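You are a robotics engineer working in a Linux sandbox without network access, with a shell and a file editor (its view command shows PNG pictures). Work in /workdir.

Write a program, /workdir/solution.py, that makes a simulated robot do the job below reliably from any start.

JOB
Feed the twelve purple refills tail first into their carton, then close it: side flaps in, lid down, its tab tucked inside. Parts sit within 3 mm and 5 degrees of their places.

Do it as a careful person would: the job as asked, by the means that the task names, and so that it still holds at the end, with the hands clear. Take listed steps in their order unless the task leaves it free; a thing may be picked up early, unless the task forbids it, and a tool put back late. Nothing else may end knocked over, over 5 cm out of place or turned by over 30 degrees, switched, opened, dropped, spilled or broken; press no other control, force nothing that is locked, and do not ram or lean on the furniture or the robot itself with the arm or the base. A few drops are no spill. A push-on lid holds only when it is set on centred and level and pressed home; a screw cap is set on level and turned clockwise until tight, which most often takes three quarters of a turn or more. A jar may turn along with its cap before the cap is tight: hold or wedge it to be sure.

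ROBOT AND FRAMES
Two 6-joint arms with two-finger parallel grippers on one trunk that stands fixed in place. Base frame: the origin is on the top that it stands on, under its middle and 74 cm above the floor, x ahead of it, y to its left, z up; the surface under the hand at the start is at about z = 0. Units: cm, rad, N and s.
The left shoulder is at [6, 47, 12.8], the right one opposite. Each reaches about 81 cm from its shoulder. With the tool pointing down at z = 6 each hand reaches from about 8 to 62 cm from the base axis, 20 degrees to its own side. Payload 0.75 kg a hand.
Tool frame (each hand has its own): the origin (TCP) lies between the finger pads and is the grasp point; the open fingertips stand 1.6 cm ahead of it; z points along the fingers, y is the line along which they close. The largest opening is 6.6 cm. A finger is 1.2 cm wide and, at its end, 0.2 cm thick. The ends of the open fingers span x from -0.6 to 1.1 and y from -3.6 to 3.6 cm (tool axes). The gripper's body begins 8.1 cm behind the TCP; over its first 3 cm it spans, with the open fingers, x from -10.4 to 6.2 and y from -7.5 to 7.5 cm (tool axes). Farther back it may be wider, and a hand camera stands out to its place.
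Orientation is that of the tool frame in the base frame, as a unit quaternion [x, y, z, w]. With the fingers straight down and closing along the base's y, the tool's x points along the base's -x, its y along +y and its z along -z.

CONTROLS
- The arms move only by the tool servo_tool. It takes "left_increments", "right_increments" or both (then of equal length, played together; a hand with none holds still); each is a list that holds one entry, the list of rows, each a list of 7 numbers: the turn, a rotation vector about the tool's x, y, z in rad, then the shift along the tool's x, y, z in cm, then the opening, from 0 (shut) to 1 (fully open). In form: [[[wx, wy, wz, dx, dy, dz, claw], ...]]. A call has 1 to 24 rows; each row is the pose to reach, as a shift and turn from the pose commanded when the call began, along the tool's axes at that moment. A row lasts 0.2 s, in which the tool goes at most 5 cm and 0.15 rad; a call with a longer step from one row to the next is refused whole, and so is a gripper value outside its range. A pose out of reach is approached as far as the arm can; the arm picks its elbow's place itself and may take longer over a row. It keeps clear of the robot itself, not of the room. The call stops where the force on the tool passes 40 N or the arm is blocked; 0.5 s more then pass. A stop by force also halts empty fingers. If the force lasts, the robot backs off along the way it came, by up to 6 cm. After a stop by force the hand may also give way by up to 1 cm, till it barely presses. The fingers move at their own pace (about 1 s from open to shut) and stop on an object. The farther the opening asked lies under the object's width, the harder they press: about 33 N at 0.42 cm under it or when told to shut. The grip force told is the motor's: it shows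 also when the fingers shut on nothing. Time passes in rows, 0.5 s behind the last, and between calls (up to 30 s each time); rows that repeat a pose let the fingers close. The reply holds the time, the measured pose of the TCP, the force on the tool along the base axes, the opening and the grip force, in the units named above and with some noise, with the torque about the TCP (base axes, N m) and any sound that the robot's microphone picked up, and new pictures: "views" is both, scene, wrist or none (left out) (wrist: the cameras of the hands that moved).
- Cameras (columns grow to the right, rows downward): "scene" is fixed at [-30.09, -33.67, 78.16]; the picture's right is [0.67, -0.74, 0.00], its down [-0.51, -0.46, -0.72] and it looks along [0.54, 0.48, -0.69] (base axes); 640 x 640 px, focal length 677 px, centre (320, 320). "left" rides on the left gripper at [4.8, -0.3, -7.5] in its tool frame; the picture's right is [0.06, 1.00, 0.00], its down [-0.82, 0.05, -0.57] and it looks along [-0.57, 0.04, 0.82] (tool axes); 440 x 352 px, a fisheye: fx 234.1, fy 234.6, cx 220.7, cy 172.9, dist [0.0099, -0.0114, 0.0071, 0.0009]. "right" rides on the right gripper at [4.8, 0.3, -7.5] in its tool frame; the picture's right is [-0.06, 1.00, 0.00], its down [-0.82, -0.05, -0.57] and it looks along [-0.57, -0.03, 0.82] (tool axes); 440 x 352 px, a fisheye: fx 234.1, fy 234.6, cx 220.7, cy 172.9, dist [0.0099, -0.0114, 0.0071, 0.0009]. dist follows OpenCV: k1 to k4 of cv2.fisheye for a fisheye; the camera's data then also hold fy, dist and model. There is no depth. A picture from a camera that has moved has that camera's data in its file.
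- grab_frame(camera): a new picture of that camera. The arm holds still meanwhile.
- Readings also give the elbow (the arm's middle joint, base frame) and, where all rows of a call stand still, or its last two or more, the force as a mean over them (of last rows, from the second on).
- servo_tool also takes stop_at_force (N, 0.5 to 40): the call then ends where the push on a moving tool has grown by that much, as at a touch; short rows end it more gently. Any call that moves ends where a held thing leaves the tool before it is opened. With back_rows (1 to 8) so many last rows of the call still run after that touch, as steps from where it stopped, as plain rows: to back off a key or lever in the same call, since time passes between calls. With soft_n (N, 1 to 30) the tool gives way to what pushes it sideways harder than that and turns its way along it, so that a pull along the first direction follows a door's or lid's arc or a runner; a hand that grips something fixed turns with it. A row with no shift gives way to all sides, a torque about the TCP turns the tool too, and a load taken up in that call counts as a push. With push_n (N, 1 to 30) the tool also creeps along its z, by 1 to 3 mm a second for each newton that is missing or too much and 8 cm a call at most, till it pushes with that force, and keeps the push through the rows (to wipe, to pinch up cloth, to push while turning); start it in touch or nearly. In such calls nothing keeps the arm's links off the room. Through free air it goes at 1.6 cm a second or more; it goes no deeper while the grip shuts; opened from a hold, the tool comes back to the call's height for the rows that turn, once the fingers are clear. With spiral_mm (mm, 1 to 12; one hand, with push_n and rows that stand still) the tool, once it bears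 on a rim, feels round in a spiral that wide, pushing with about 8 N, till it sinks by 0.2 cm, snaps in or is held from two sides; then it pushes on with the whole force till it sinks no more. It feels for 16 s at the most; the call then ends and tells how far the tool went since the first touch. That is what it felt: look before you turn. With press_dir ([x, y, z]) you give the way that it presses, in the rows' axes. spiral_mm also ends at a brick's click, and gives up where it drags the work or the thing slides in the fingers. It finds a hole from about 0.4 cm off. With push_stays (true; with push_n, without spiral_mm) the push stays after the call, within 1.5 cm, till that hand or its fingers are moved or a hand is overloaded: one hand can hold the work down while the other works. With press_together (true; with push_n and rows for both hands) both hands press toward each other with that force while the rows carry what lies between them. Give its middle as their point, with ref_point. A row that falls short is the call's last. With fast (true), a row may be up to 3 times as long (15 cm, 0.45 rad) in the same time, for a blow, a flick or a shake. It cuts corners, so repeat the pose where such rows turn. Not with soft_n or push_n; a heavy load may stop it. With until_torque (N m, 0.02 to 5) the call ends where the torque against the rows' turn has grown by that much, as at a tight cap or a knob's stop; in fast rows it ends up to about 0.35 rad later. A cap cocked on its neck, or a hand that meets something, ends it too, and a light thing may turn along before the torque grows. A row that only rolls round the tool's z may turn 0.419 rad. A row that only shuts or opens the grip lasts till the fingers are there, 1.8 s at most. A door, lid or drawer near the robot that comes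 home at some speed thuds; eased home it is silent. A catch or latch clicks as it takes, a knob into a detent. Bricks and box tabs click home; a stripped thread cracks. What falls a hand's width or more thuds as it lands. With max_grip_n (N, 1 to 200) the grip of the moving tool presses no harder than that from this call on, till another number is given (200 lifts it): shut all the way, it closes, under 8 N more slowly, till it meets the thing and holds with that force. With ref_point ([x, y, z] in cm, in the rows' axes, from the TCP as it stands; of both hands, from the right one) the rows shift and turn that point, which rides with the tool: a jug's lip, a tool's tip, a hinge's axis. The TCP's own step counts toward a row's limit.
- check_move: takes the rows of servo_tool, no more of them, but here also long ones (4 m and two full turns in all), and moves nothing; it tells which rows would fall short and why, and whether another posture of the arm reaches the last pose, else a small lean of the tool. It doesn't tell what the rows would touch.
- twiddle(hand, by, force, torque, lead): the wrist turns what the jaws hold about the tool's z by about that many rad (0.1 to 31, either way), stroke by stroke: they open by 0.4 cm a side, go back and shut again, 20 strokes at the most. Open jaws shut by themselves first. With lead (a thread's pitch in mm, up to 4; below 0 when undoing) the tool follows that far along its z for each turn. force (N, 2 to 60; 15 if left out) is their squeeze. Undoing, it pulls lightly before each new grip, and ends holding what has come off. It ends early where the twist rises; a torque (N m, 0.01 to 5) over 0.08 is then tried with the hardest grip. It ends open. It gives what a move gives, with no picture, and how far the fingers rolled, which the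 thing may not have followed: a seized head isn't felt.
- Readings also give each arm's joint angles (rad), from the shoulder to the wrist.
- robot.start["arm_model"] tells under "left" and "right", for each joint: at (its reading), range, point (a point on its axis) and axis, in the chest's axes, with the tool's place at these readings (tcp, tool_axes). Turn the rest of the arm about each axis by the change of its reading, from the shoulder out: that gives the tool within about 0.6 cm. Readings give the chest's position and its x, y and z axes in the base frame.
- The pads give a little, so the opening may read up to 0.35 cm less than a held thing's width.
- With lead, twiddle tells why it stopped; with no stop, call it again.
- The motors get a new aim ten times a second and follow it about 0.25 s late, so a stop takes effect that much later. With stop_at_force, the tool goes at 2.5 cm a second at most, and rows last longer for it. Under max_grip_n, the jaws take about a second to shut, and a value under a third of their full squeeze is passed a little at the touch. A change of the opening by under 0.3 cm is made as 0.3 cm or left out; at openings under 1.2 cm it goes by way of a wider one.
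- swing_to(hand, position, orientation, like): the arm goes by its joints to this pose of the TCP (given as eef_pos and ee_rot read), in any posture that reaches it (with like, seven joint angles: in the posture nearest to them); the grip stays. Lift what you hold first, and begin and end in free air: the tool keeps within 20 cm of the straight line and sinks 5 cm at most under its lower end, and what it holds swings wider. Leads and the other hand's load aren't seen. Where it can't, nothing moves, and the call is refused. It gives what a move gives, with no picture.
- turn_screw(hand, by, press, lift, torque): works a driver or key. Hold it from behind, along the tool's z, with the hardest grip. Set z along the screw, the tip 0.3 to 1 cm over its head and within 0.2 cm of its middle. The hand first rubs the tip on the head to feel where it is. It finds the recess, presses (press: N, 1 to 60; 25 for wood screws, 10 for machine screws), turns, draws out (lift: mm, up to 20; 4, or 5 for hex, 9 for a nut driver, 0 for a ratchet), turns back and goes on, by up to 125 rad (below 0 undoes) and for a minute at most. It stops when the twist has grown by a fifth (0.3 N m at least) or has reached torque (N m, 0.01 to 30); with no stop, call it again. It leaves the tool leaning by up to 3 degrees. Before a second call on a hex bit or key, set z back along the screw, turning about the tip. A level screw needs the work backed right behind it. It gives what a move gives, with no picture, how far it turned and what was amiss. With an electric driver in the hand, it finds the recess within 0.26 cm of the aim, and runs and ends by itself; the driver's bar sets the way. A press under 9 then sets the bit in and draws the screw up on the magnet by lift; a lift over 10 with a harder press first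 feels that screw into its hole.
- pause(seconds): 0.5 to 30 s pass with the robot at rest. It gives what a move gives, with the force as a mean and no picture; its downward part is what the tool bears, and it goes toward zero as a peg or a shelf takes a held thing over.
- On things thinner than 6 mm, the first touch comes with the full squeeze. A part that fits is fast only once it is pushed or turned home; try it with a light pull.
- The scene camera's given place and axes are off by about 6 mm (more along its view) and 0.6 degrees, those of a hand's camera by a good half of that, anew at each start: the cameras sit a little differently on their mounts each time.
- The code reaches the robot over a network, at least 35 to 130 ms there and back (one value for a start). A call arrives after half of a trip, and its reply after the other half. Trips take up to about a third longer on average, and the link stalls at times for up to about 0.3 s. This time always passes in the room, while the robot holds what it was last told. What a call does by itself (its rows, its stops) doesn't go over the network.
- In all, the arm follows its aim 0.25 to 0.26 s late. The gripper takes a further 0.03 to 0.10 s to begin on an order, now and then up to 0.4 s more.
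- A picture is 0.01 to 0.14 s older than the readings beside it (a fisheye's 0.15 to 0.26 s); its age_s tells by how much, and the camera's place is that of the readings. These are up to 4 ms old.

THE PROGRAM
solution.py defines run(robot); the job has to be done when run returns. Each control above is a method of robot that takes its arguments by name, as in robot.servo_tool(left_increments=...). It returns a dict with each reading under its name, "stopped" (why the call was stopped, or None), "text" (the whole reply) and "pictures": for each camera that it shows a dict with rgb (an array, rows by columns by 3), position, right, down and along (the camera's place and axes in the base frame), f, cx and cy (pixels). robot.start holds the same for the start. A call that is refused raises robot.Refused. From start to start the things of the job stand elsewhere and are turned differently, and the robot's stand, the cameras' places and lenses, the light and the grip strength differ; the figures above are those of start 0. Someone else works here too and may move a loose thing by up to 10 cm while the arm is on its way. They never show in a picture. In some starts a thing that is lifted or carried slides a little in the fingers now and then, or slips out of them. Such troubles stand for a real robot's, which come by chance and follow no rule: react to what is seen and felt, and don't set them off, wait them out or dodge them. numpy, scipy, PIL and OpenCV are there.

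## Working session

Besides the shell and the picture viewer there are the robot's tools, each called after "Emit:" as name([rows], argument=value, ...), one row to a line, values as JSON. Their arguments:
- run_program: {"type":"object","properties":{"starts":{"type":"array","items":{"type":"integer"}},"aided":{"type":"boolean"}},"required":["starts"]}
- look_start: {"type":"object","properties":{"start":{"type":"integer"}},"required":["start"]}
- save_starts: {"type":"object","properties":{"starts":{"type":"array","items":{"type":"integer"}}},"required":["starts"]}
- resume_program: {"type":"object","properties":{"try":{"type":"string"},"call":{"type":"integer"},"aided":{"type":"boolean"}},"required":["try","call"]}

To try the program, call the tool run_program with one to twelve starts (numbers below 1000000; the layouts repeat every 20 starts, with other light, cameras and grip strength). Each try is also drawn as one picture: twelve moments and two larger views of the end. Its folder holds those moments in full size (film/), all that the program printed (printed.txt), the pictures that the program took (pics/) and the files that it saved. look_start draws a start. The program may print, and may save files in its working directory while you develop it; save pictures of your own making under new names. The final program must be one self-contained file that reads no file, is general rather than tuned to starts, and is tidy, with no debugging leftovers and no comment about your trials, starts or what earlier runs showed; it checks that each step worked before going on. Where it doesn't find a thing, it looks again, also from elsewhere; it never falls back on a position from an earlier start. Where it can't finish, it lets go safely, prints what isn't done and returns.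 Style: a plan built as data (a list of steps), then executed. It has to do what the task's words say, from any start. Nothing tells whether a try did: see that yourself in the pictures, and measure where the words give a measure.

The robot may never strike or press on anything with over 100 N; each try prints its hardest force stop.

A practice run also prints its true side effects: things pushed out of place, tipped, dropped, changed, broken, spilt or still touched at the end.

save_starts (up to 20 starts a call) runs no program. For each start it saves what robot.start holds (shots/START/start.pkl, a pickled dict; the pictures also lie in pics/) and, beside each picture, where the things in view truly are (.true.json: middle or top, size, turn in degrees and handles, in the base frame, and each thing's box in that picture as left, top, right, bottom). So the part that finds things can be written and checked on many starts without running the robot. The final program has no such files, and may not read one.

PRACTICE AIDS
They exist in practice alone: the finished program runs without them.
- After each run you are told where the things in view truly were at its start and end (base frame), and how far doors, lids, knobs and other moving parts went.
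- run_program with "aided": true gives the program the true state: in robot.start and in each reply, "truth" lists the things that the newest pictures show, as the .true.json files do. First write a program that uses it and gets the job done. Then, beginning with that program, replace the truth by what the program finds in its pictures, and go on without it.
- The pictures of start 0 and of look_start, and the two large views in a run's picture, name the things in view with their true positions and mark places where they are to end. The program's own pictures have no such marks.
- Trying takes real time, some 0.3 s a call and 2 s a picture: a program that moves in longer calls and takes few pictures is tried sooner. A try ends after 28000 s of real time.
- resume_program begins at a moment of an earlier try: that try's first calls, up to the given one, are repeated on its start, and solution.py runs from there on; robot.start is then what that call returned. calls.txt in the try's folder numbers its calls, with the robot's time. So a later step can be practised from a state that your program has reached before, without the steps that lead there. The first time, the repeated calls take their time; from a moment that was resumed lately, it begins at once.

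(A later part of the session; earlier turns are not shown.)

View /workdir/v/a.png

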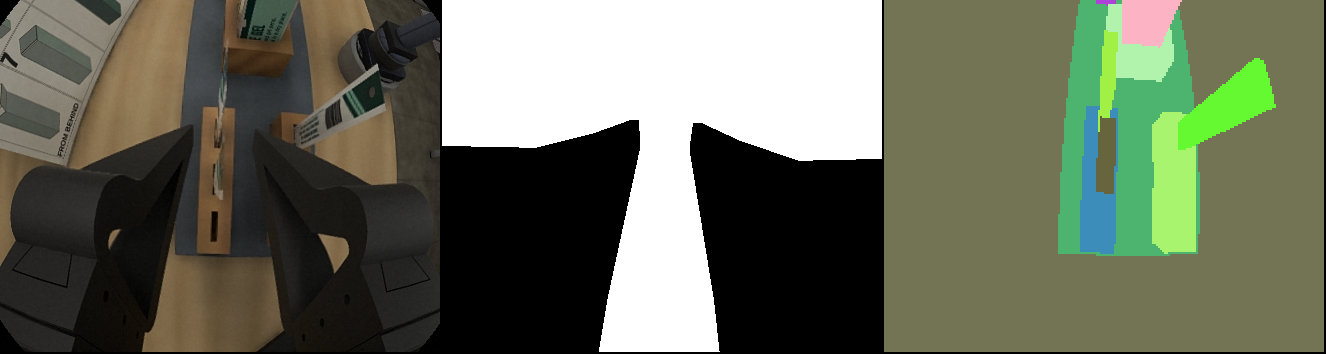

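```bash
cd /workdir && ls && ls src runs && cat mk.sh && cat src/a_geo.py src/b_board.py
```

```text
ba.pkl
ba.py
dev
dump.py
ik.py
lib.py
mk.sh
mont.py
ov.py
pics
runs
shots
show.py
solution.py
src
start0
t1.py
t10.py
t11.py
t12.py
t13.py
t14.py
t15.py
t2.py
t3.py
t4.py
t5.py
t6.py
t7.py
t8.py
t9.py
v
runs:
002_start1
003_start0
004_start0
005_start0
006_start0
007_start0
008_start0
009_start0
009_start1
009_start3
010_start1
011_start0
012_start0
013_start0
014_start0
014_start1
014_start2

src:
a_geo.py
b_board.py
c_arm.py
e5.py
e7.py
e8.py
e9.py
y_close.py
z_dbg.py
#!/bin/sh
cd /workdir/src; cat "$@" > ../solution.py
"""Feeds twelve refills into their carton and closes it.

All poses are given in the frame of the work board: its origin is on the table under the carton,
x points to the lid's hinge, y along the racks, z up. Lengths are in cm.
"""
import copy

import cv2
import numpy as np
from scipy.ndimage import map_coordinates
from scipy.spatial.transform import Rotation

# ---------------------------------------------------------------- geometry


def unit(v):
    return np.asarray(v, float) / np.linalg.norm(v)


def turn(rotvec):
    return cv2.Rodrigues(np.asarray(rotvec, float))[0]


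def turn_of(R):
    return Rotation.from_matrix(R).as_rotvec()


def axes(z, x):
    z = unit(z)
    x = unit(np.asarray(x, float) - z * np.dot(x, z))
    return np.stack([x, np.cross(z, x), z], 1)


class Camera:
    """A pinhole or fisheye camera at position p with axes R (right, down, along)."""

    def __init__(self, picture):
        self.rgb = picture["rgb"]
        self.p = np.array(picture["position"], float)
        self.R = axes(picture["along"], picture["right"])
        self.f = np.array([picture["f"], picture.get("fy", picture["f"])], float)
        self.c = np.array([picture["cx"], picture["cy"]], float)
        self.k = np.array(picture["dist"], float) if picture.get("model") == "fisheye" else None

    def at(self, p, R):
        other = copy.copy(self)
        other.p, other.R = p, R
        return other

    def nudged(self, step):
        return self.at(self.p + step[:3], turn(step[3:]) @ self.R)

    def _bulge(self, angle):
        return np.polyval([*self.k[::-1], 1], angle * angle)

    def project(self, points):
        q = (np.asarray(points, float) - self.p) @ self.R
        if self.k is None:
            return q[..., :2] / q[..., 2:] * self.f + self.c
        r = np.linalg.norm(q[..., :2], axis=-1, keepdims=True) + 1e-12
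        angle = np.arctan2(r, q[..., 2:])
        return q[..., :2] / r * angle * self._bulge(angle) * self.f + self.c

    def rays(self, pixels):
        m = (np.asarray(pixels, float) - self.c) / self.f
        if self.k is None:
            d = np.concatenate([m, np.ones_like(m[..., :1])], -1)
        else:
            r = np.linalg.norm(m, axis=-1, keepdims=True) + 1e-12
            angle = r
            for _ in range(5):
                angle = r / self._bulge(angle)
            d = np.concatenate([m / r * np.sin(angle), np.cos(angle)], -1)
        return d @ self.R.T / np.linalg.norm(d, axis=-1, keepdims=True)

    def normals(self, points, tangents):
        """Pixels of points on edges, the edges' normals there, and their pixels per cm."""
        uv = self.project(points)
        t = (self.project(points + 0.02 * tangents) - uv) / 0.02
        scale = np.linalg.norm(t, axis=1) + 1e-9
        return uv, np.stack([-t[:, 1], t[:, 0]], 1) / scale[:, None], scale

    def slopes(self, points, normals):
        """How far points move along their normals in the picture as the camera is nudged."""
        uv = self.project(points)
        return np.stack([((self.nudged(e * 1e-4).project(points) - uv) * normals).sum(1) / 1e-4
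                         for e in np.eye(6)], 1)


def sample(image, uv):
    return map_coordinates(image, [uv[..., 1], uv[..., 0]], order=1, mode="nearest")


def blurred(image, sigma=0.7):
    return cv2.GaussianBlur(image.astype(np.float32), (0, 0), sigma)


def warmth(rgb):
    """Red less blue: high on wood, low on the mat."""
    image = blurred(rgb)
    return image[..., 0] - image[..., 2]


def steepest_rise(image, uv, normals, reach):
    """Offset along each normal of the steepest rise of the image, and its height."""
    s = np.arange(-reach - 1, reach + 1.01, 0.5)
    profile = sample(image, uv[:, None] + s[None, :, None] * normals[:, None])
    rise, s = profile[:, 4:] - profile[:, :-4], s[2:-2]
    j = np.clip((rise * (1 - 0.3 * (s / reach) ** 2)).argmax(1), 1, len(s) - 2)
    a, b, c = (rise[np.arange(len(j)), j + i] for i in (-1, 0, 1))
    return s[j] + 0.5 * np.clip(0.5 * (a - c) / np.minimum(a - 2 * b + c, -1e-6), -1, 1), b


def robust_step(slopes, offsets, scale, stiffness, strain):
    """The step that explains the offsets, outliers aside, against a prior already off by strain."""
    step = np.zeros(slopes.shape[1])
    for _ in range(8):
        w = 1 / (1 + ((offsets - slopes @ step) / scale) ** 2)
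        step = np.linalg.solve(slopes.T @ (slopes * w[:, None]) + stiffness,
                               slopes.T @ (w * offsets) - stiffness @ strain)
    return step, offsets - slopes @ step


# ---------------------------------------------------------------- the work board

RIM, HALF_X, HALF_Y = 20.1, 2.05, 2.7      # the carton's mouth
FLOOR = 1.5                                # the carton's floor
FLAP, LID, TAB = 1.85, 4.1, 1.3            # lengths from the creases
LENGTH, WIDTH, SLOT_FOOT = 18.0, 2.7, 1.3  # a refill, and where its tail stands in a rack
SLOTS = [(x, side * y) for y in (22.5, 18.0, 13.5) for x in (-4.0, 4.0) for side in (1, -1)]

# The mat, the carton's holder and the four racks, as pairs of opposite corners.
BLOCKS = np.array([((-8.37, -26.86, 0.829), (8.37, 26.86, 0.83)),
                   ((-3.83, -4.22, 0.83), (3.83, 4.22, 6.97))]
                  + [((x - 1.62, y - 7.21, 0.83), (x + 1.62, y + 7.21, 6.02))
                     for x in (-4, 4) for y in (-18, 18)])
CARTON = [((-2.2, -2.85, 6), (2.2, 2.85, 20.1)), ((-2.1, -3.7, 20), (2.1, 3.7, 22)),
          ((2, -2.8, 20), (3.4, 2.8, 22.5)), ((3, -2.8, 21.5), (5.3, 2.8, 25))]
EDGE_BIAS = 0.48                           # px by which wood bleeds into the mat


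def block_edges(step):
    """Points along all edges of the blocks, their directions and their blocks' numbers."""
    rows = []
    for i, (low, high) in enumerate(BLOCKS):
        for a in range(3):
            u, v = (a + 1) % 3, (a + 2) % 3
            n = max(1, int((high[a] - low[a]) / step))
            for pu in (low[u], high[u]):
                for pv in (low[v], high[v]):
                    part = np.zeros((n, 7))
                    part[:, a] = low[a] + (high[a] - low[a]) * (np.arange(n) + 0.5) / n
                    part[:, u], part[:, v], part[:, 3 + a], part[:, 6] = pu, pv, 1, i
                    rows.append(part)
    rows = np.concatenate(rows)
    return rows[:, :3], rows[:, 3:6], rows[:, 6].astype(int)


EDGES = block_edges(0.6)


def first_hit(origin, rays, boxes):
    """The number of the box that each ray meets first (-1: none), and the distance."""
    d = np.where(abs(rays) < 1e-9, 1e-9, rays)[:, None, :]
    a, b = (boxes[None, :, 0] - origin) / d, (boxes[None, :, 1] - origin) / d
    near, far = np.minimum(a, b).max(-1), np.maximum(a, b).min(-1)
    t = np.where((near < far) & (near > 0), near, 1e3)
    return np.where(t.min(1) < 1e3, t.argmin(1), -1), t.min(1)


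def solids(slots):
    """The blocks and all that stands on them and may hide them."""
    refills = [((x - 0.3, y - 1.45, 6), (x + 0.3, y + 1.45, 19.4)) for x, y in slots]
    return np.concatenate([BLOCKS, np.array(CARTON + refills, float)])


def outline(camera, slots, free):
    """Edge points at which wood borders on the mat in this view, with normals toward the wood."""
    points, tangents, block = EDGES
    low, high = BLOCKS[block, 0], BLOCKS[block, 1]
    facing = ((points <= low + 1e-6) & (camera.p < low)) | ((points >= high - 1e-6) & (camera.p > high))
    uv, n, scale = camera.normals(points, tangents)
    keep = np.where(block == 0, points[:, 2] >= high[:, 2] - 1e-6, facing.sum(1) == 1)
    keep &= ((points - camera.p) @ camera.R[:, 2] > 1) & (scale > 0.6)
    keep &= ((uv > 4) & (uv < np.array(free.shape[::-1]) - 5)).all(1) & (sample(free, uv) > 0.5)
    points, uv, n, block, facing = points[keep], uv[keep], n[keep], block[keep], facing[keep]
    ahead, behind = (first_hit(camera.p, camera.rays(uv + s * n), solids(slots))[0] for s in (2.5, -2.5))
    keep = (ahead == 0) != (behind == 0)
    keep &= np.where(ahead == 0, behind, ahead) == np.where(block == 0, -1, block)
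    n = n * np.where(ahead == 0, -1, 1)[:, None]
    inward = camera.rays(uv + 2 * n)
    beside = camera.p + inward * first_hit(camera.p, inward, BLOCKS)[1][:, None]
    keep &= (block == 0) | ((abs(beside - points) * facing).sum(1) < 0.01)
    return points[keep], uv[keep], n[keep]


def contrast(image, free, uv, normals, gap):
    """Mean rise of the image across many candidate outlines at once."""
    def pick(source, q):
        return source[np.clip(q[..., 1] + 0.5, 0, source.shape[0] - 1).astype(int),
                      np.clip(q[..., 0] + 0.5, 0, source.shape[1] - 1).astype(int)]
    rise = pick(image, uv + gap * normals) - pick(image, uv - gap * normals)
    limit = 0.5 * np.ptp(np.percentile(image, [10, 90]))
    return (np.clip(rise, -limit, limit) * pick(free, uv)).mean(-1)


def aim(camera, slots, free, span):
    """Turns the camera, by up to span degrees about each axis, onto the board's outline."""
    points, uv, n = (a[::2] for a in outline(camera, slots, np.ones_like(free)))
    if len(points) < 20:
        return camera
    steps = np.radians(np.arange(-span, span + 0.01, 1.0))
    grid = np.array([(a, b, c) for a in steps for b in steps for c in steps[::2]])
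    flow = np.stack([(camera.nudged(np.r_[0, 0, 0, camera.R @ e * 0.02]).project(points) - uv) / 0.02
                     for e in np.eye(3)], -1)
    score = contrast(blurred(warmth(camera.rgb), 1.5), free, uv + np.einsum("nij,gj->gni", flow, grid), n, 3)
    return camera.nudged(np.r_[0, 0, 0, camera.R @ grid[score.argmax()]])


def fit_board(camera, slots, free, prior, stiffness):
    """The camera's pose that lays the outline onto the picture, and the share of it that matches."""
    image = warmth(camera.rgb)
    for reach in (8, 5, 3, 2, 2, 2):
        points, uv, n = outline(camera, slots, free)
        if len(points) < 40:
            return camera, 0.0
        offset, rise = steepest_rise(image, uv, n, reach)
        good = rise > max(2.0, 0.25 * np.percentile(rise, 75))
        strain = np.r_[camera.p - prior.p, turn_of(camera.R @ prior.R.T)]
        step, rest = robust_step(camera.slopes(points[good], n[good]), offset[good] - EDGE_BIAS,
                                 max(0.5, reach / 4), stiffness, strain)
        camera = camera.nudged(step)
    return camera, float((abs(rest) < 0.7).sum() / len(points))


def find_board(picture, slots):
    """The board's origin and axes in the base frame from a scene picture, or None."""
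    camera = Camera(picture)
    free = np.ones(camera.rgb.shape[:2], np.float32)
    image = blurred(warmth(camera.rgb), 2.5)
    middle = np.array([24.0, 0, 0])
    shifts = np.array([(x, y, 0) for x in np.arange(-16, 16.1) for y in np.arange(-20, 20.1)])
    best = []
    for yaw in np.radians(np.arange(-30, 31, 3)):
        R = turn([0, 0, yaw])
        view = camera.at(R.T @ (camera.p - middle), R.T @ camera.R)
        points, _, n = (a[::2] for a in outline(view, slots, free))
        if len(points) > 20:
            score = contrast(image, free, view.project(points + (shifts @ R)[:, None]), n, 4)
            best.append((score.max(), middle + shifts[score.argmax()], R))
    for _, origin, R in sorted(best, key=lambda b: -b[0])[:3]:
        view = camera.at(R.T @ (camera.p - origin), R.T @ camera.R)
        view, match = fit_board(view, slots, free, view, np.diag([0.1] * 3 + [30.0] * 3))
        if match > 0.45:
            R = camera.R @ view.R.T
            origin = camera.p - R @ view.p
            ray = unit(origin - camera.p)
            return origin - ray * origin[2] / ray[2], turn([0, 0, turn_of(R)[2]])
    return None
```

```bash
cd /workdir && cat src/c_arm.py src/z_dbg.py src/y_close.py src/e5.py ov.py lib.py
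```

```text
# ---------------------------------------------------------------- the arms

OPENING = 6.6
# A finger's outline as its hand's camera sees it, wide open, in the tool frame.
FINGER = np.array([[1.852, 5.299, -3.171], [0.858, 3.332, 1.637], [-0.105, 3.286, 1.532], [-2.067, 3.772, -4.5]])
TIP = np.array([-0.1, 0, 1.55])            # the lowest corner of the shut fingers
POSTURE = [0.8, -0.4, 0, 2.0, 0.5, 0.9, 2.3]
DEAD_BAND = np.array([4, 8, 5.5, 3.5, 3.5, 3.5]) * 1e-3   # rad that a joint trails its aim by friction


class Trouble(Exception):
    """A step could not be done."""


def camera_mount(picture, p, R):
    """A hand camera's true pose in its tool frame, from the outline of the open fingers."""
    given = Camera(picture)
    given = given.at(R.T @ (given.p - p), R.T @ given.R)
    image = np.sqrt(blurred(given.rgb).mean(2))
    points, tangents = [], []
    for side in (1, -1):
        corners = FINGER * [1, side, 1]
        for i, (first, last, count) in enumerate([(0.05, 0.92, 14), (0.25, 0.75, 5), (0.04, 0.95, 24)]):
            edge = corners[i + 1] - corners[i]
            points += [corners[i] + t * edge for t in np.linspace(first, last, count)]
            tangents += [side * unit(edge)] * count
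    points, tangents = np.array(points), np.array(tangents)
    stiffness = np.diag(1 / np.array([0.9, 0.9, 1.2, 0.0105, 0.0105, 0.0105]) ** 2)
    strain = np.zeros(6)
    for reach in (20, 12, 6, 3, 2):
        camera = given.nudged(strain)
        uv, n, _ = camera.normals(points, tangents)
        offset, rise = steepest_rise(image, uv, n, reach)
        good = rise > 0.3 * np.median(rise)
        strain = strain + robust_step(camera.slopes(points[good], n[good]), offset[good],
                                      max(0.5, reach / 5), stiffness, strain)[0]
    return given.nudged(strain)


def past_fingers(mount, width):
    """1 where a hand's camera sees past its own fingers, else 0."""
    height, breadth = mount.rgb.shape[:2]
    free = np.ones((height, breadth), np.uint8)
    for side, far in ((1, breadth + 50), (-1, -50)):
        a, b, c, d = (FINGER - [0, (OPENING - width) / 2, 0]) * [1, side, 1]
        uv = mount.project([a, (a + b) / 2, b, c, d, d + 0.45 * (d - c)])
        corners = np.vstack([[far, uv[0, 1] - 12], uv[0] - [0, 10], uv[1:],
                             [uv[-1, 0], height + 50], [far, height + 50]])
        cv2.fillPoly(free, [np.round(corners).astype(np.int32)], 0)
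    return cv2.erode(free, np.ones((9, 9), np.uint8)).astype(np.float32)


class Arm:
    """One arm, steered in the board's frame. Its camera tells how far the readings are off."""

    def __init__(self, cell, name):
        self.cell, self.robot, self.name = cell, cell.robot, name
        self.side = 1 if name == "left" else -1
        self.model = {key: np.array(value) for key, value in self.robot.start["arm_model"][name].items()}
        self.aim = self.reading()
        self.claw = min(1.0, self.width() / OPENING)
        self.slack = np.zeros(6)
        self.mount = None
        self.shift, self.twist = np.zeros(3), np.eye(3)
        self.located = False

    def reading(self):
        state = self.cell.state
        return (np.array(state[self.name + "_eef_pos"], float),
                Rotation.from_quat(state[self.name + "_ee_rot"]).as_matrix())

    def width(self):
        return self.cell.state[self.name + "_grip_width"]

    def pose(self):
        """Where the tool truly is on the board."""
        p, R = self.reading()
        return self.cell.axes.T @ (p - self.cell.origin) + self.shift, self.twist @ self.cell.axes.T @ R

    def as_read(self, p, R):
        return self.cell.origin + self.cell.axes @ (p - self.shift), self.cell.axes @ self.twist.T @ R

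    def tilted(self, tilt, roll=0.0):
        """Fingers closing along x, leaning by tilt toward this arm, their ends swung to +x by roll."""
        s, c = np.sin(np.radians(tilt)), np.cos(np.radians(tilt))
        return turn([0, -np.radians(roll), 0]) @ axes([0, -self.side * s, -c], [0, -self.side * c, s])

    def jacobian(self, joints):
        model, R, t, lines = self.model, np.eye(3), np.zeros(3), []
        for axis, point, angle in zip(model["axis"], model["point"], joints - model["at"]):
            lines.append((R @ axis, R @ point + t))
            step = turn(axis * angle)
            t, R = t + R @ (point - step @ point), R @ step
        tcp = R @ model["tcp"] + t
        return np.array([np.r_[np.cross(a, tcp - o), a] for a, o in lines if a.any()]).T

    def rows(self, way, speed):
        """Aims that lead the tool along the way, each joint's friction allowed for."""
        joints = np.array(self.cell.state[self.name + "_joint angles"], float)
        driven = self.model["axis"].any(1)
        p, R = self.reading()
        lead, lead_turn, slack = self.aim[0] - p, self.aim[1] @ R.T, self.slack
        for goal, goal_R in (self.as_read(np.asarray(q, float), Q) for q, Q in way):
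            step = np.r_[goal - p, turn_of(goal_R @ R.T)]
            count = int(max(np.linalg.norm(step[:3]) / speed, np.linalg.norm(step[3:]) / 0.1)) + 1
            for _ in range(count):
                p, R = p + step[:3] / count, turn(step[3:] / count) @ R
                J = self.jacobian(joints)
                change = np.linalg.lstsq(J, step / count, rcond=1e-4)[0]
                joints[driven] += change
                slack = np.where(abs(change) * count > 0.001, DEAD_BAND * np.sign(change), slack)
                extra = J @ (slack - self.slack)
                yield p + lead + extra[:3], turn(extra[3:]) @ lead_turn @ R, slack

    def play(self, aims, **options):
        """Sends the aims; False where the robot stopped short."""
        for i in range(0, len(aims), 24):
            p0, R0 = self.aim
            part = aims[i:i + 24]
            rows = [[*map(float, turn_of(R0.T @ R)), *map(float, R0.T @ (p - p0)), float(self.claw)]
                    for p, R, _ in part]
            reply = self.cell.call("servo_tool", **{self.name + "_increments": [rows]}, **options)
            self.aim, self.slack = part[-1][:2], part[-1][2]
            if reply["stopped"]:
                self.aim = self.reading()
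                return False
        return True

    def move(self, *way, speed=2.5, claw=None, **options):
        """Goes through the poses (position, axes) at speed cm a row."""
        if claw is not None:
            self.claw = claw
        aims = list(self.rows(way, speed))
        return self.play(aims + aims[-1:], **options)

    def settle(self, p, R, within=0.1, tries=3, speed=1.5):
        for _ in range(tries):
            now, now_R = self.pose()
            if np.linalg.norm(now - p) < within and np.linalg.norm(turn_of(R @ now_R.T)) < within / 15:
                break
            self.move((p, R), speed=speed)

    def grip(self, claw, rows=4, **options):
        self.claw = claw
        return self.play([(*self.aim, self.slack)] * rows, **options)

    def swing(self, p, R):
        p, R = self.as_read(np.asarray(p, float), R)
        self.cell.call("swing_to", hand=self.name, position=p.tolist(), like=POSTURE,
                       orientation=Rotation.from_matrix(R).as_quat().tolist())
        self.aim, self.slack = (p, R), np.zeros(6)

    def camera(self):
        """A new picture, placed on the board by the readings."""
        p, R = self.pose()
        return Camera(self.cell.picture(self.name)).at(p + R @ self.mount.p, R @ self.mount.R)

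    def locate(self):
        """Corrects the readings by a picture of the board; returns the camera, or None."""
        guess = self.camera()
        free = past_fingers(self.mount, self.width())
        stiffness = np.diag([0.1] * 3 + [30.0] * 3)
        for span in ((3, 9) if self.located else (9,)):
            camera, match = fit_board(aim(guess, self.cell.slots, free, span), self.cell.slots, free, guess, stiffness)
            if match > 0.55:
                before, before_R = self.pose()
                R = camera.R @ self.mount.R.T
                self.shift = self.shift + camera.p - R @ self.mount.p - before
                self.twist = R @ before_R.T @ self.twist
                self.located, self.match = True, match
                return camera
        return None


class Cell:
    """The robot, its newest readings and what is known of the board."""

    def __init__(self, robot):
        self.robot, self.state = robot, dict(robot.start)
        self.origin, self.axes = np.zeros(3), np.eye(3)
        self.slots = list(SLOTS)
        self.arms = {name: Arm(self, name) for name in ("left", "right")}

    def call(self, control, **arguments):
        reply = getattr(self.robot, control)(**arguments)
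        self.state.update(reply)
        return reply

    def picture(self, camera):
        return self.call("grab_frame", camera=camera)["pictures"][camera]


# ---- development hooks
import pickle
np.set_printoptions(precision=2,suppress=True,linewidth=170)
class D: n=0; truth=None; O=None; log=[]; cell=None; seen={}; loud=True
_call=Cell.call
def call(self,control,**a):
    r=_call(self,control,**a); D.n+=1; D.cell=self
    if D.O is None and self.robot.start.get('truth'):
        D.O=np.array([18.8,0.5,0])
        for t in self.robot.start['truth']:
            if t['name'].endswith('lid'): D.O=np.array([18.8,t['pivot'][1],0])
    if r.get('truth') and control=='grab_frame': D.truth=r['truth']
    if r.get('stopped'): print(f'[{D.n}] STOP',r['stopped'][:70])
    if control!='grab_frame':
        for w in ('hear','sound','click','thud'):
            if w in r['text']: print(f'[{D.n}] SOUND',[l for l in r['text'].split('\n') if w in l]); break
    return r
Cell.call=call
def keep(arm,cam,tag):
    pickle.dump(dict(rgb=cam.rgb,p=cam.p,R=cam.R,f=cam.f,c=cam.c,k=cam.k,arm=arm.name,pose=arm.pose(),mount=(arm.mount.p,arm.mount.R),truth=D.truth,O=D.O,slots=list(arm.cell.slots),
        poses={h:a.pose() for h,a in arm.cell.arms.items()},state={k:v for k,v in arm.cell.state.items() if k not in('pictures','arm_model','text','truth')}),open(f'{D.n:04d}_{arm.name[0]}_{tag}.pkl','wb'))
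_locate=Arm.locate
def locate(self,*a,**k):
    import sys; tag=sys._getframe(1).f_code.co_name
    p0,R0=self.pose(); cam=_locate(self,*a,**k); p,R=self.pose()
    if D.loud or cam is None: print(f'[{D.n}] {self.name[0]} {tag}','LOST' if cam is None else '',p,'jump',p-p0,np.degrees(turn_of(R@R0.T)).round(1),'m',round(getattr(self,'match',0),2))
    if cam is not None: keep(self,cam,tag)
    return cam
Arm.locate=locate
def tr(what='pr',tag=''):
    if D.truth is None: return
    parts={};ref=[]
    for t in D.truth:
        c=np.array(t['centre'])-D.O
        if 'now' in t: parts[t['name'][18:]]=t['now']; parts.update({'hinge':(np.array(t['pivot'])-D.O).round(1).tolist()} if t['name'].endswith('lid') else {})
        elif 'carton' in t['name']: parts['carton']=(c.round(1).tolist(),t['yaw'],t['tilt'])
        elif not any(np.linalg.norm(c-[x,y,10.3])<.25 for x,y in SLOTS): ref.append((round(c[0],1),round(c[1],1),round(c[2],1),t['tilt']))
    print(f'[{D.n}]   {tag}',dict(sorted(parts.items())) if 'p' in what else '',' '.join('(%g %g %g|%g)'%r for r in sorted(ref,key=lambda r:(r[1]>0,-r[0]))) if 'r' in what else '')
def state_of(cell):
    print('STATE',D.n,repr(dict(origin=cell.origin.tolist(),axes=cell.axes.tolist(),slots=cell.slots,O=None if D.O is None else D.O.tolist(),n=D.n,arms={h:dict(aim=[a.aim[0].tolist(),a.aim[1].tolist()],claw=a.claw,slack=a.slack.tolist(),shift=a.shift.tolist(),twist=a.twist.tolist(),mount=[a.mount.p.tolist(),a.mount.R.tolist(),a.mount.f.tolist(),a.mount.c.tolist(),a.mount.k.tolist()],model={k:v.tolist() for k,v in a.model.items()}) for h,a in cell.arms.items()})),file=open(f'state_{D.n}.txt','w'))
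def restore(robot,S):
    robot.start.setdefault('arm_model',{h:S['arms'][h]['model'] for h in S['arms']})
    if 'left_eef_pos' not in robot.start: robot.start.update(robot.pause(seconds=.5))
    cell=Cell(robot); cell.origin=np.array(S['origin']); cell.axes=np.array(S['axes']); cell.slots=S['slots']; D.n=S['n']; D.O=None if S['O'] is None else np.array(S['O'])
    for h,a in cell.arms.items():
        s=S['arms'][h]; a.aim=tuple(map(np.array,s['aim'])); a.claw=s['claw']; a.slack,a.shift,a.twist=(np.array(s[k]) for k in('slack','shift','twist')); a.located=True
        m=Camera.__new__(Camera); m.p,m.R,m.f,m.c,m.k=map(np.array,s['mount']); m.rgb=np.zeros((352,440,3),np.uint8); a.mount=m
    return cell
def begin(robot):
    cell=Cell(robot); cell.origin,cell.axes=find_board(robot.start['pictures']['scene'],SLOTS)
    for h,a in cell.arms.items(): a.mount=camera_mount(robot.start['pictures'][h],*a.reading())
    for h,a in cell.arms.items():
        p,R=a.pose(); a.move(([8,a.side*max(22,abs(p[1])),33],R))
    for h,a in cell.arms.items():
        a.swing([0,20*a.side,30],a.tilted(40)); a.locate(); a.settle([0,20*a.side,30],a.tilted(40),.3); a.locate()
    return cell
def must(a):
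    if a.locate() is None: raise Trouble('lost')
def at(a,x,y,h,w=0,roll=0,tilt=55):
    """pose with the FRONT fingertip's inner corner at x,y,RIM+h"""
    R=a.tilted(tilt,roll); c=turn([0,-np.radians(roll),0])[:,0]
    return np.array([x,y*a.side,RIM+h])+c*w/2-R@TIP,R
def tips(a):
    p,R=a.pose(); c=R[:,1]*np.sign(R[0,1]); w=a.width()
    return 'F %s B %s'%((p+R@TIP-c*w/2)-[0,0,RIM],(p+R@TIP+c*w/2)[[0,2]]-[0,RIM])
def glide(a,A,B,n):
    """from one (x,y,h,w,roll,tilt) to another in n rows, the opening in step"""
    way=[np.array(A)+(np.array(B)-np.array(A))*(i+1)/n for i in range(n)]
    aims=list(a.rows([at(a,*q) for q in way],9)); assert len(aims)==n,(len(aims),n)
    p0,R0=a.aim
    rows=[[*map(float, turn_of(R0.T @ R)), *map(float, R0.T @ (p - p0)), float(q[3]/6.6)] for (p,R,_),q in zip(aims,way)]
    a.cell.call('servo_tool',**{a.name+'_increments':[rows+rows[-1:]]}); a.aim,a.slack,a.claw=aims[-1][:2],aims[-1][2],B[3]/6.6
def run(robot):
    D.loud=False
    cell=begin(robot); L,Rr=cell.arms.values()
    for a in (L,Rr): a.move(([0,25*a.side,29],a.tilted(40)))
    try: fill(cell)
    except Trouble as e: print('TROUBLE',e); cell.picture('scene'); tr()
    state_of(cell)
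def must(a):
    if a.locate() is None: raise Trouble('lost')
def sink(a,pose):
    for attempt in range(4):
        z=a.pose()[0][2]
        if a.move(pose,speed=.5,stop_at_force=14): return True
        if attempt and z-a.pose()[0][2]<.3: break
    return False
def fill(cell):
    L,Rr=cell.arms.values()
    for i,(sx,sy) in enumerate(SLOTS):
        a,o=(L,Rr) if sy>0 else (Rr,L); sg=a.side; R=a.tilted(40); k=i//2
        g=np.array([sx,sy+.5*sg,18.9])
        a.move(([sx,sy,26],R),(g+[0,0,3.4],R),claw=.4); must(a); a.settle(g+[0,0,3.4],R,.3,1)
        a.move((g,R),speed=1.2); must(a); a.settle(g,R,.15,2)
        a.grip(0,5); p,Rt=a.pose()
        if a.width()<.03: raise Trouble('missed')
        foot=Rt.T@(np.array([sx,sy,SLOT_FOOT])-p); foot[1]=0; up=Rt.T@[0,0,1.]; up[1]=0; up=unit(up)
        cell.slots.remove((sx,sy))
        def held(f,lean=0):
            Q=axes([np.sin(np.radians(lean)),0,np.cos(np.radians(lean))],[0,1,0])@axes(up,R.T@[0,1,0]).T
            return np.array(f,float)-Q@foot,Q
        def say(tag):
            p,Rt=a.pose(); c=p+Rt@(foot+9*up); t=min((np.array(t['centre'])-D.O for t in D.truth if 'refill' in t['name']),key=lambda v:np.linalg.norm(v-c),default=c*np.nan)
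            print(i,tag,'foot',p+Rt@foot,'lean',np.degrees(Rt@up)[:2].round(1),'w',a.width(),'t-p',(t-c).round(2),'m',round(a.match,2),end=' | ' if tag=='over' else '\n')
            if a.width()<.03: raise Trouble('dropped')
        a.move((p+[0,0,6],Rt),speed=1.2)
        xf=1.55-.62*k; xe=max(xf-.5,-1.55); y=-1.33*sg; ye=y*.6
        a.move(held([sx,sy,24.5]),held([-.5,6*sg,24.5]),held([xe,0,24]))
        must(a); a.settle(*held([xe,ye,22.5]),.2,2); must(a); say('over')
        a.move(held([xe,ye,21]),speed=1); a.settle(*held([xe,ye,21]),.1)
        for z,x,yy,look in ((18.5,xe,ye,0),(15.5,xe,y,1),(12,xe,y,0),(8,xe,y,1),(4.5,xe,y,1)):
            ok=sink(a,held([x,yy,z]))
            if look: must(a)
            if not ok: say('jam'); tr(); raise Trouble('jam')
        a.settle(*held([xf,y,4.2 if k==0 else 3.8]),.07,speed=.3); must(a); say('down')
        a.grip(.12,4); p,Rt=a.pose(); a.move((p+[0,0,2.5],Rt),speed=1); a.move(([0,0,26],R),claw=1); must(a); tr('r')
        a.move(([0,25*sg,29],R))
exec(open('/workdir/lib.py').read())
def overlay(d,s=2):
    c=d['cam']; free=past_fingers(d['M'],d['state'][d['arm']+'_grip_width'])
    P,uv,n=outline(c,d['slots'],free); im=cv2.resize((255*(c.rgb/255)**.75).astype(np.uint8),None,fx=s,fy=s,interpolation=cv2.INTER_CUBIC)
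    off,rise=steepest_rise(warmth(c.rgb),uv,n,2)
    for q,o in zip(uv,off): cv2.circle(im,tuple(int(round((x+.5)*s-.5)) for x in q),1,(0,255,0) if abs(o-EDGE_BIAS)<.7 else (255,0,0),-1)
    return im,len(P)
def corr(d):
    st=d['state']; h=d['arm']; p=np.array(st[h+'_eef_pos'])-d['O']; R=Rotation.from_quat(st[h+'_ee_rot']).as_matrix()
    return d['pose'][0]-p,np.degrees(turn_of(d['pose'][1]@R.T))
if __name__=='__main__':
    ims=[]
    for f in sys.argv[1:]:
        d=load(f); im,n=overlay(d,1.4); ims.append(label(im,f.split('/')[-1][:6]+' n=%d'%n)); print(f,d['pose'][0],*corr(d),n)
    grid(ims,3)
import pickle,glob,json,time,sys
for f in ('a_geo','b_board','c_arm'): exec(open(f'/workdir/src/{f}.py').read())
np.set_printoptions(precision=2,suppress=True,linewidth=170)
def load(f):
    d=pickle.load(open(f,'rb')); c=Camera.__new__(Camera)
    for k in ('rgb','p','R','f','c','k'): setattr(c,k,d[k])
    d['cam']=c; m=c.at(*d['mount']); d['M']=m; return d
def pic(f):
    j=json.load(open(f[:-4]+'.json')); j['rgb']=cv2.imread(f)[...,::-1].copy(); return Camera(j)
def ortho(c,o,u,v,ur,vr,res=.01,gain=None):
    a=np.arange(*ur,res); b=np.arange(*vr,res); P=np.array(o,float)+a[None,:,None]*np.array(u,float)+b[:,None,None]*np.array(v,float)
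    uv=c.project(P).astype(np.float32); im=cv2.remap(c.rgb,uv[...,0],uv[...,1],cv2.INTER_CUBIC)
    return im if gain is None else (255*(im/255)**gain).astype(np.uint8)
def grid(ims,cols,out='/workdir/v/a.png'):
    h=max(i.shape[0] for i in ims); w=max(i.shape[1] for i in ims)
    ims=[np.pad(i if i.ndim==3 else np.dstack([i]*3),((0,h-i.shape[0]+2),(0,w-i.shape[1]+2),(0,0))) for i in ims]
    ims=ims+[ims[0]*0]*(-len(ims)%cols)
    cv2.imwrite(out,np.vstack([np.hstack(ims[i:i+cols]) for i in range(0,len(ims),cols)])[...,::-1])
def label(im,t): im=np.ascontiguousarray(im); cv2.putText(im,t,(3,14),0,.5,(255,255,0),1); return im
```

```bash
cd /workdir && ls runs/014_start0 | head -80; cat runs/014_start0/printed.txt | cut -c1-220 | tail -32; cat src/e7.py; cat ik.py
```

```text
0004_l_begin.pkl
0006_l_begin.pkl
0008_r_begin.pkl
0011_r_begin.pkl
0015_l_must.pkl
0017_l_must.pkl
0023_l_must.pkl
0026_l_must.pkl
0031_l_must.pkl
0034_l_must.pkl
0036_l_must.pkl
0040_l_must.pkl
0044_l_must.pkl
0047_r_must.pkl
0050_r_must.pkl
0056_r_must.pkl
0059_r_must.pkl
0064_r_must.pkl
0067_r_must.pkl
0069_r_must.pkl
0073_r_must.pkl
0077_r_must.pkl
0080_l_must.pkl
0083_l_must.pkl
0088_l_must.pkl
0091_l_must.pkl
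0096_l_must.pkl
0099_l_must.pkl
0101_l_must.pkl
0105_l_must.pkl
0109_l_must.pkl
0112_r_must.pkl
0115_r_must.pkl
0121_r_must.pkl
0124_r_must.pkl
0129_r_must.pkl
0132_r_must.pkl
0134_r_must.pkl
0138_r_must.pkl
0142_r_must.pkl
0145_l_must.pkl
0148_l_must.pkl
0153_l_must.pkl
0155_l_must.pkl
0159_l_must.pkl
0162_l_must.pkl
0164_l_must.pkl
0168_l_must.pkl
0172_l_must.pkl
0175_r_must.pkl
0178_r_must.pkl
0184_r_must.pkl
0187_r_must.pkl
0194_r_must.pkl
0197_r_must.pkl
0199_r_must.pkl
0203_r_must.pkl
0207_r_must.pkl
0210_l_must.pkl
0213_l_must.pkl
calls.txt
film
film.png
pics
printed.txt
solution.py
state_220.txt
0 over foot [ 1.35 -0.92 22.56] lean [-0.1 -0.9] w 0.1 t-p [ 0.16  0.17 -0.16] m 0.84 | 0 down foot [ 1.58 -1.57  4.19] lean [-0.   0.2] w 0.1 t-p [0.02 0.13 0.01] m 0.99
[44]     (1.6 -1.3 10.5|90)
1 over foot [ 1.44  0.93 22.49] lean [-0.2  0. ] w 0.1 t-p [ 0.09  0.06 -0.09] m 0.97 | 1 down foot [1.64 1.44 4.1 ] lean [-0.1 -0.3] w 0.1 t-p [-0.12  0.01  0.1 ] m 1.0
[77]     (-0.1 -1.1 10.3|102) (-0.4 1.1 10.4|101)
2 over foot [ 0.49 -0.45 22.44] lean [-0.5 -0.4] w 0.1 t-p [ 0.2  -0.09 -0.24] m 0.99 | 2 down foot [ 0.94 -1.26  3.96] lean [-0.  -0.3] w 0.1 t-p [ 0.06  0.01 -0.06] m 0.99
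[109]     (1.1 -1 10.5|90) (-0.8 -1.3 10.4|98) (-1 1.2 10.4|97)
3 over foot [ 0.55  0.82 22.34] lean [-0.   0.5] w 0.13 t-p [ 0.06  0.01 -0.04] m 0.98 | 3 down foot [0.9  1.18 3.81] lean [0.2 0.2] w 0.13 t-p [-0.03 -0.12 -0.01] m 1.0
[142]     (1.7 -1 10.5|87) (-0.8 -1.2 10.4|98) (1.4 1 10.5|87) (-1 1.3 10.4|97)
4 over foot [-0.29 -0.95 22.51] lean [-0.  -0.1] w 0.07 t-p [ 0.29 -0.23 -0.11] m 0.98 | 4 down foot [ 0.03 -1.15  3.85] lean [ 0.4 -0.5] w 0.07 t-p [ 0.01 -0.07 -0.03] m 0.91
[172]     (1.7 -1.1 10.5|87) (0.1 -1.3 10.5|90) (-1.3 -1.3 10.5|95) (1.4 0.9 10.5|87) (-1.6 1.2 10.5|94)
5 over foot [-0.18  0.33 22.32] lean [-0.2  0.7] w 0.1 t-p [-0.19  0.06 -0.22] m 1.0 | 5 down foot [0.43 1.44 3.74] lean [ 0.1 -0.2] w 0.1 t-p [-0.04 -0.01  0.04] m 0.93
[207]     (1.8 -0.9 10.5|88) (1.1 -1.2 10.5|87) (-1.3 -1.2 10.5|95) (1.4 1.1 10.5|87) (0.4 1.2 10.5|90) (-1.6 1.3 10.5|94)
[219] l must LOST [-0.44 -0.26 40.18] jump [0. 0. 0.] [-0.  0. -0.] m 1.0
TROUBLE lost
[220]    {'hinge': [2.1, 0.1, 20.1], 'left flap': 112.1, 'lid': 125.9, 'right flap': 118.1, 'tuck tab': 12.0} (1.8 -0.9 10.5|88) (1.1 -1.2 10.5|87) (0.1 -2.7 31.9|92) (-1.3 -1.2 10.5|95) (1.5 1.1 10.5|87) (0.4 1.2 10.5|9
def must(a):
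    if a.locate() is None: raise Trouble('lost')
def at(a,x,y,z,w=0,roll=0,tilt=40):
    """pose with the BACK fingertip's inner corner at x,y,z"""
    R=a.tilted(tilt,roll); c=turn([0,-np.radians(roll),0])[:,0]
    return np.array([x,y,z])-c*w/2-R@TIP,R
def tips(a):
    p,R=a.pose(); c=R[:,1]*np.sign(R[0,1]); w=a.width()
    return 'front %s back %s'%((p+R@TIP-c*w/2)[[0,2]],(p+R@TIP+c*w/2)[[0,2]])
def flap(a):
    s=a.side
    a.move(at(a,.2,7*s,25),at(a,.2,5.2*s,23),claw=0); must(a); a.settle(*at(a,.2,5.2*s,22.5)); 
    a.move(at(a,.2,5*s,20.8),at(a,.2,1.7*s,20.8),at(a,.2,1.3*s,20.0),speed=.5); must(a); print(tips(a)); tr('p','flap down')
    a.move(at(a,.2,1.3*s,23),speed=1); must(a); tr('p','flap up')
def run(robot):
    D.loud=False
    cell=begin(robot); L,Rr=cell.arms.values()
    for a in (L,Rr): a.move(([0,25*a.side,29],a.tilted(40)))
    flap(L); L.move(([0,20,29],L.tilted(40))); flap(Rr)
    Rr.move(([0,-12,26],Rr.tilted(65)),claw=1); must(Rr)
    state_of(cell)
    a=L; w=3.0
    def see(tag): must(Rr); tr('p',tag+' '+tips(a))
    a.move(at(a,6,6,27,w),at(a,5.6,0,26.5,w),claw=w/6.6); must(a); a.settle(*at(a,5.6,0,26,w)); see('over')
    for x,z in ((5.4,23.2),(3.5,23.2),(2.05,23.2),(1.0,23.0),(0.1,22.4),(-.6,21.6),(-.85,20.9),(-.2,20.8),(.3,20.8),(.7,20.8),(1.1,20.8),(1.3,20.8),(1.3,20.55),(1.3,20.3),(1.3,20.1),(1.3,19.9)):
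        a.move(at(a,x,0,z,w),speed=.4); 
        if z<21: must(a); a.settle(*at(a,x,0,z,w),.1,1)
        see(f'{x},{z}')
    a.move(at(a,1.3,0,24,w),speed=1); see('up')
exec(open('/workdir/lib.py').read())
S0=pickle.load(open('/workdir/shots/0/start.pkl','rb'))
MODEL={h:{k:np.array(v) for k,v in S0['arm_model'][h].items()} for h in('left','right')}
CH=np.array(S0['chest position']); O=np.array([18.8,.5,0])
def fk(h,q):
    m=MODEL[h]; R,t,lines=np.eye(3),np.zeros(3),[]
    for ax,pt,an in zip(m['axis'],m['point'],q-m['at']):
        lines.append((R@ax,R@pt+t)); s=turn(ax*an); t,R=t+R@(pt-s@pt),R@s
    tcp=R@m['tcp']+t; J=np.array([np.r_[np.cross(a,tcp-o),a] for a,o in lines]).T
    return tcp+CH-O,R@m['tool_axes'].T,J,[o+CH-O for a,o in lines]
def ik(h,p,R,q0):
    q=np.array(q0,float)
    for i in range(200):
        pp,RR,J,_=fk(h,q); e=np.r_[(p-pp)/30,turn_of(R@RR.T)]; J=J*np.r_[[1/30]*3,1,1,1][:,None]
        if np.linalg.norm(e)<1e-5: break
        d=J.T@np.linalg.solve(J@J.T+1e-4*np.eye(6),e); q+=d*min(1,.2/abs(d).max())
    return q,np.linalg.norm(e)
def tilted(side,tilt,roll=0,yaw=0):
    s,c=np.sin(np.radians(tilt)),np.cos(np.radians(tilt))
    return turn([0,0,np.radians(yaw)*side])@turn([0,-np.radians(roll),0])@axes([0,-side*s,-c],[0,-side*c,s])
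if __name__=='__main__':
    q=np.array(S0['right_joint angles']); p,R,_,_=fk('right',q); print(p+O,S0['right_eef_pos'],Rotation.from_matrix(R).as_quat(),S0['right_ee_rot'])
    for tilt,roll,yaw in [(40,0,0),(55,0,0),(72,0,0),(72,20,0),(72,35,0),(40,-20,0),(40,-40,0),(40,20,0),(40,40,0),(30,40,0),(30,60,0),(40,0,30),(40,0,60),(40,0,90),(55,0,90),(65,0,90),(65,0,70),(65,0,50),(90,0,70),(40,0,-30),(60,0,-30),(80,0,-30)]:
        R=tilted(-1,tilt,roll,yaw); p=np.array([0,-1,20.3])-R@TIP; q=np.array(POSTURE)
        for t in np.linspace(.1,1,10): q,e=ik('right',p,tilted(-1,40+(tilt-40)*t,roll*t,yaw*t),q)
        print(tilt,roll,yaw,q,round(e,4),'wrist',fk('right',q)[3][5],'z',R[:,2])
```

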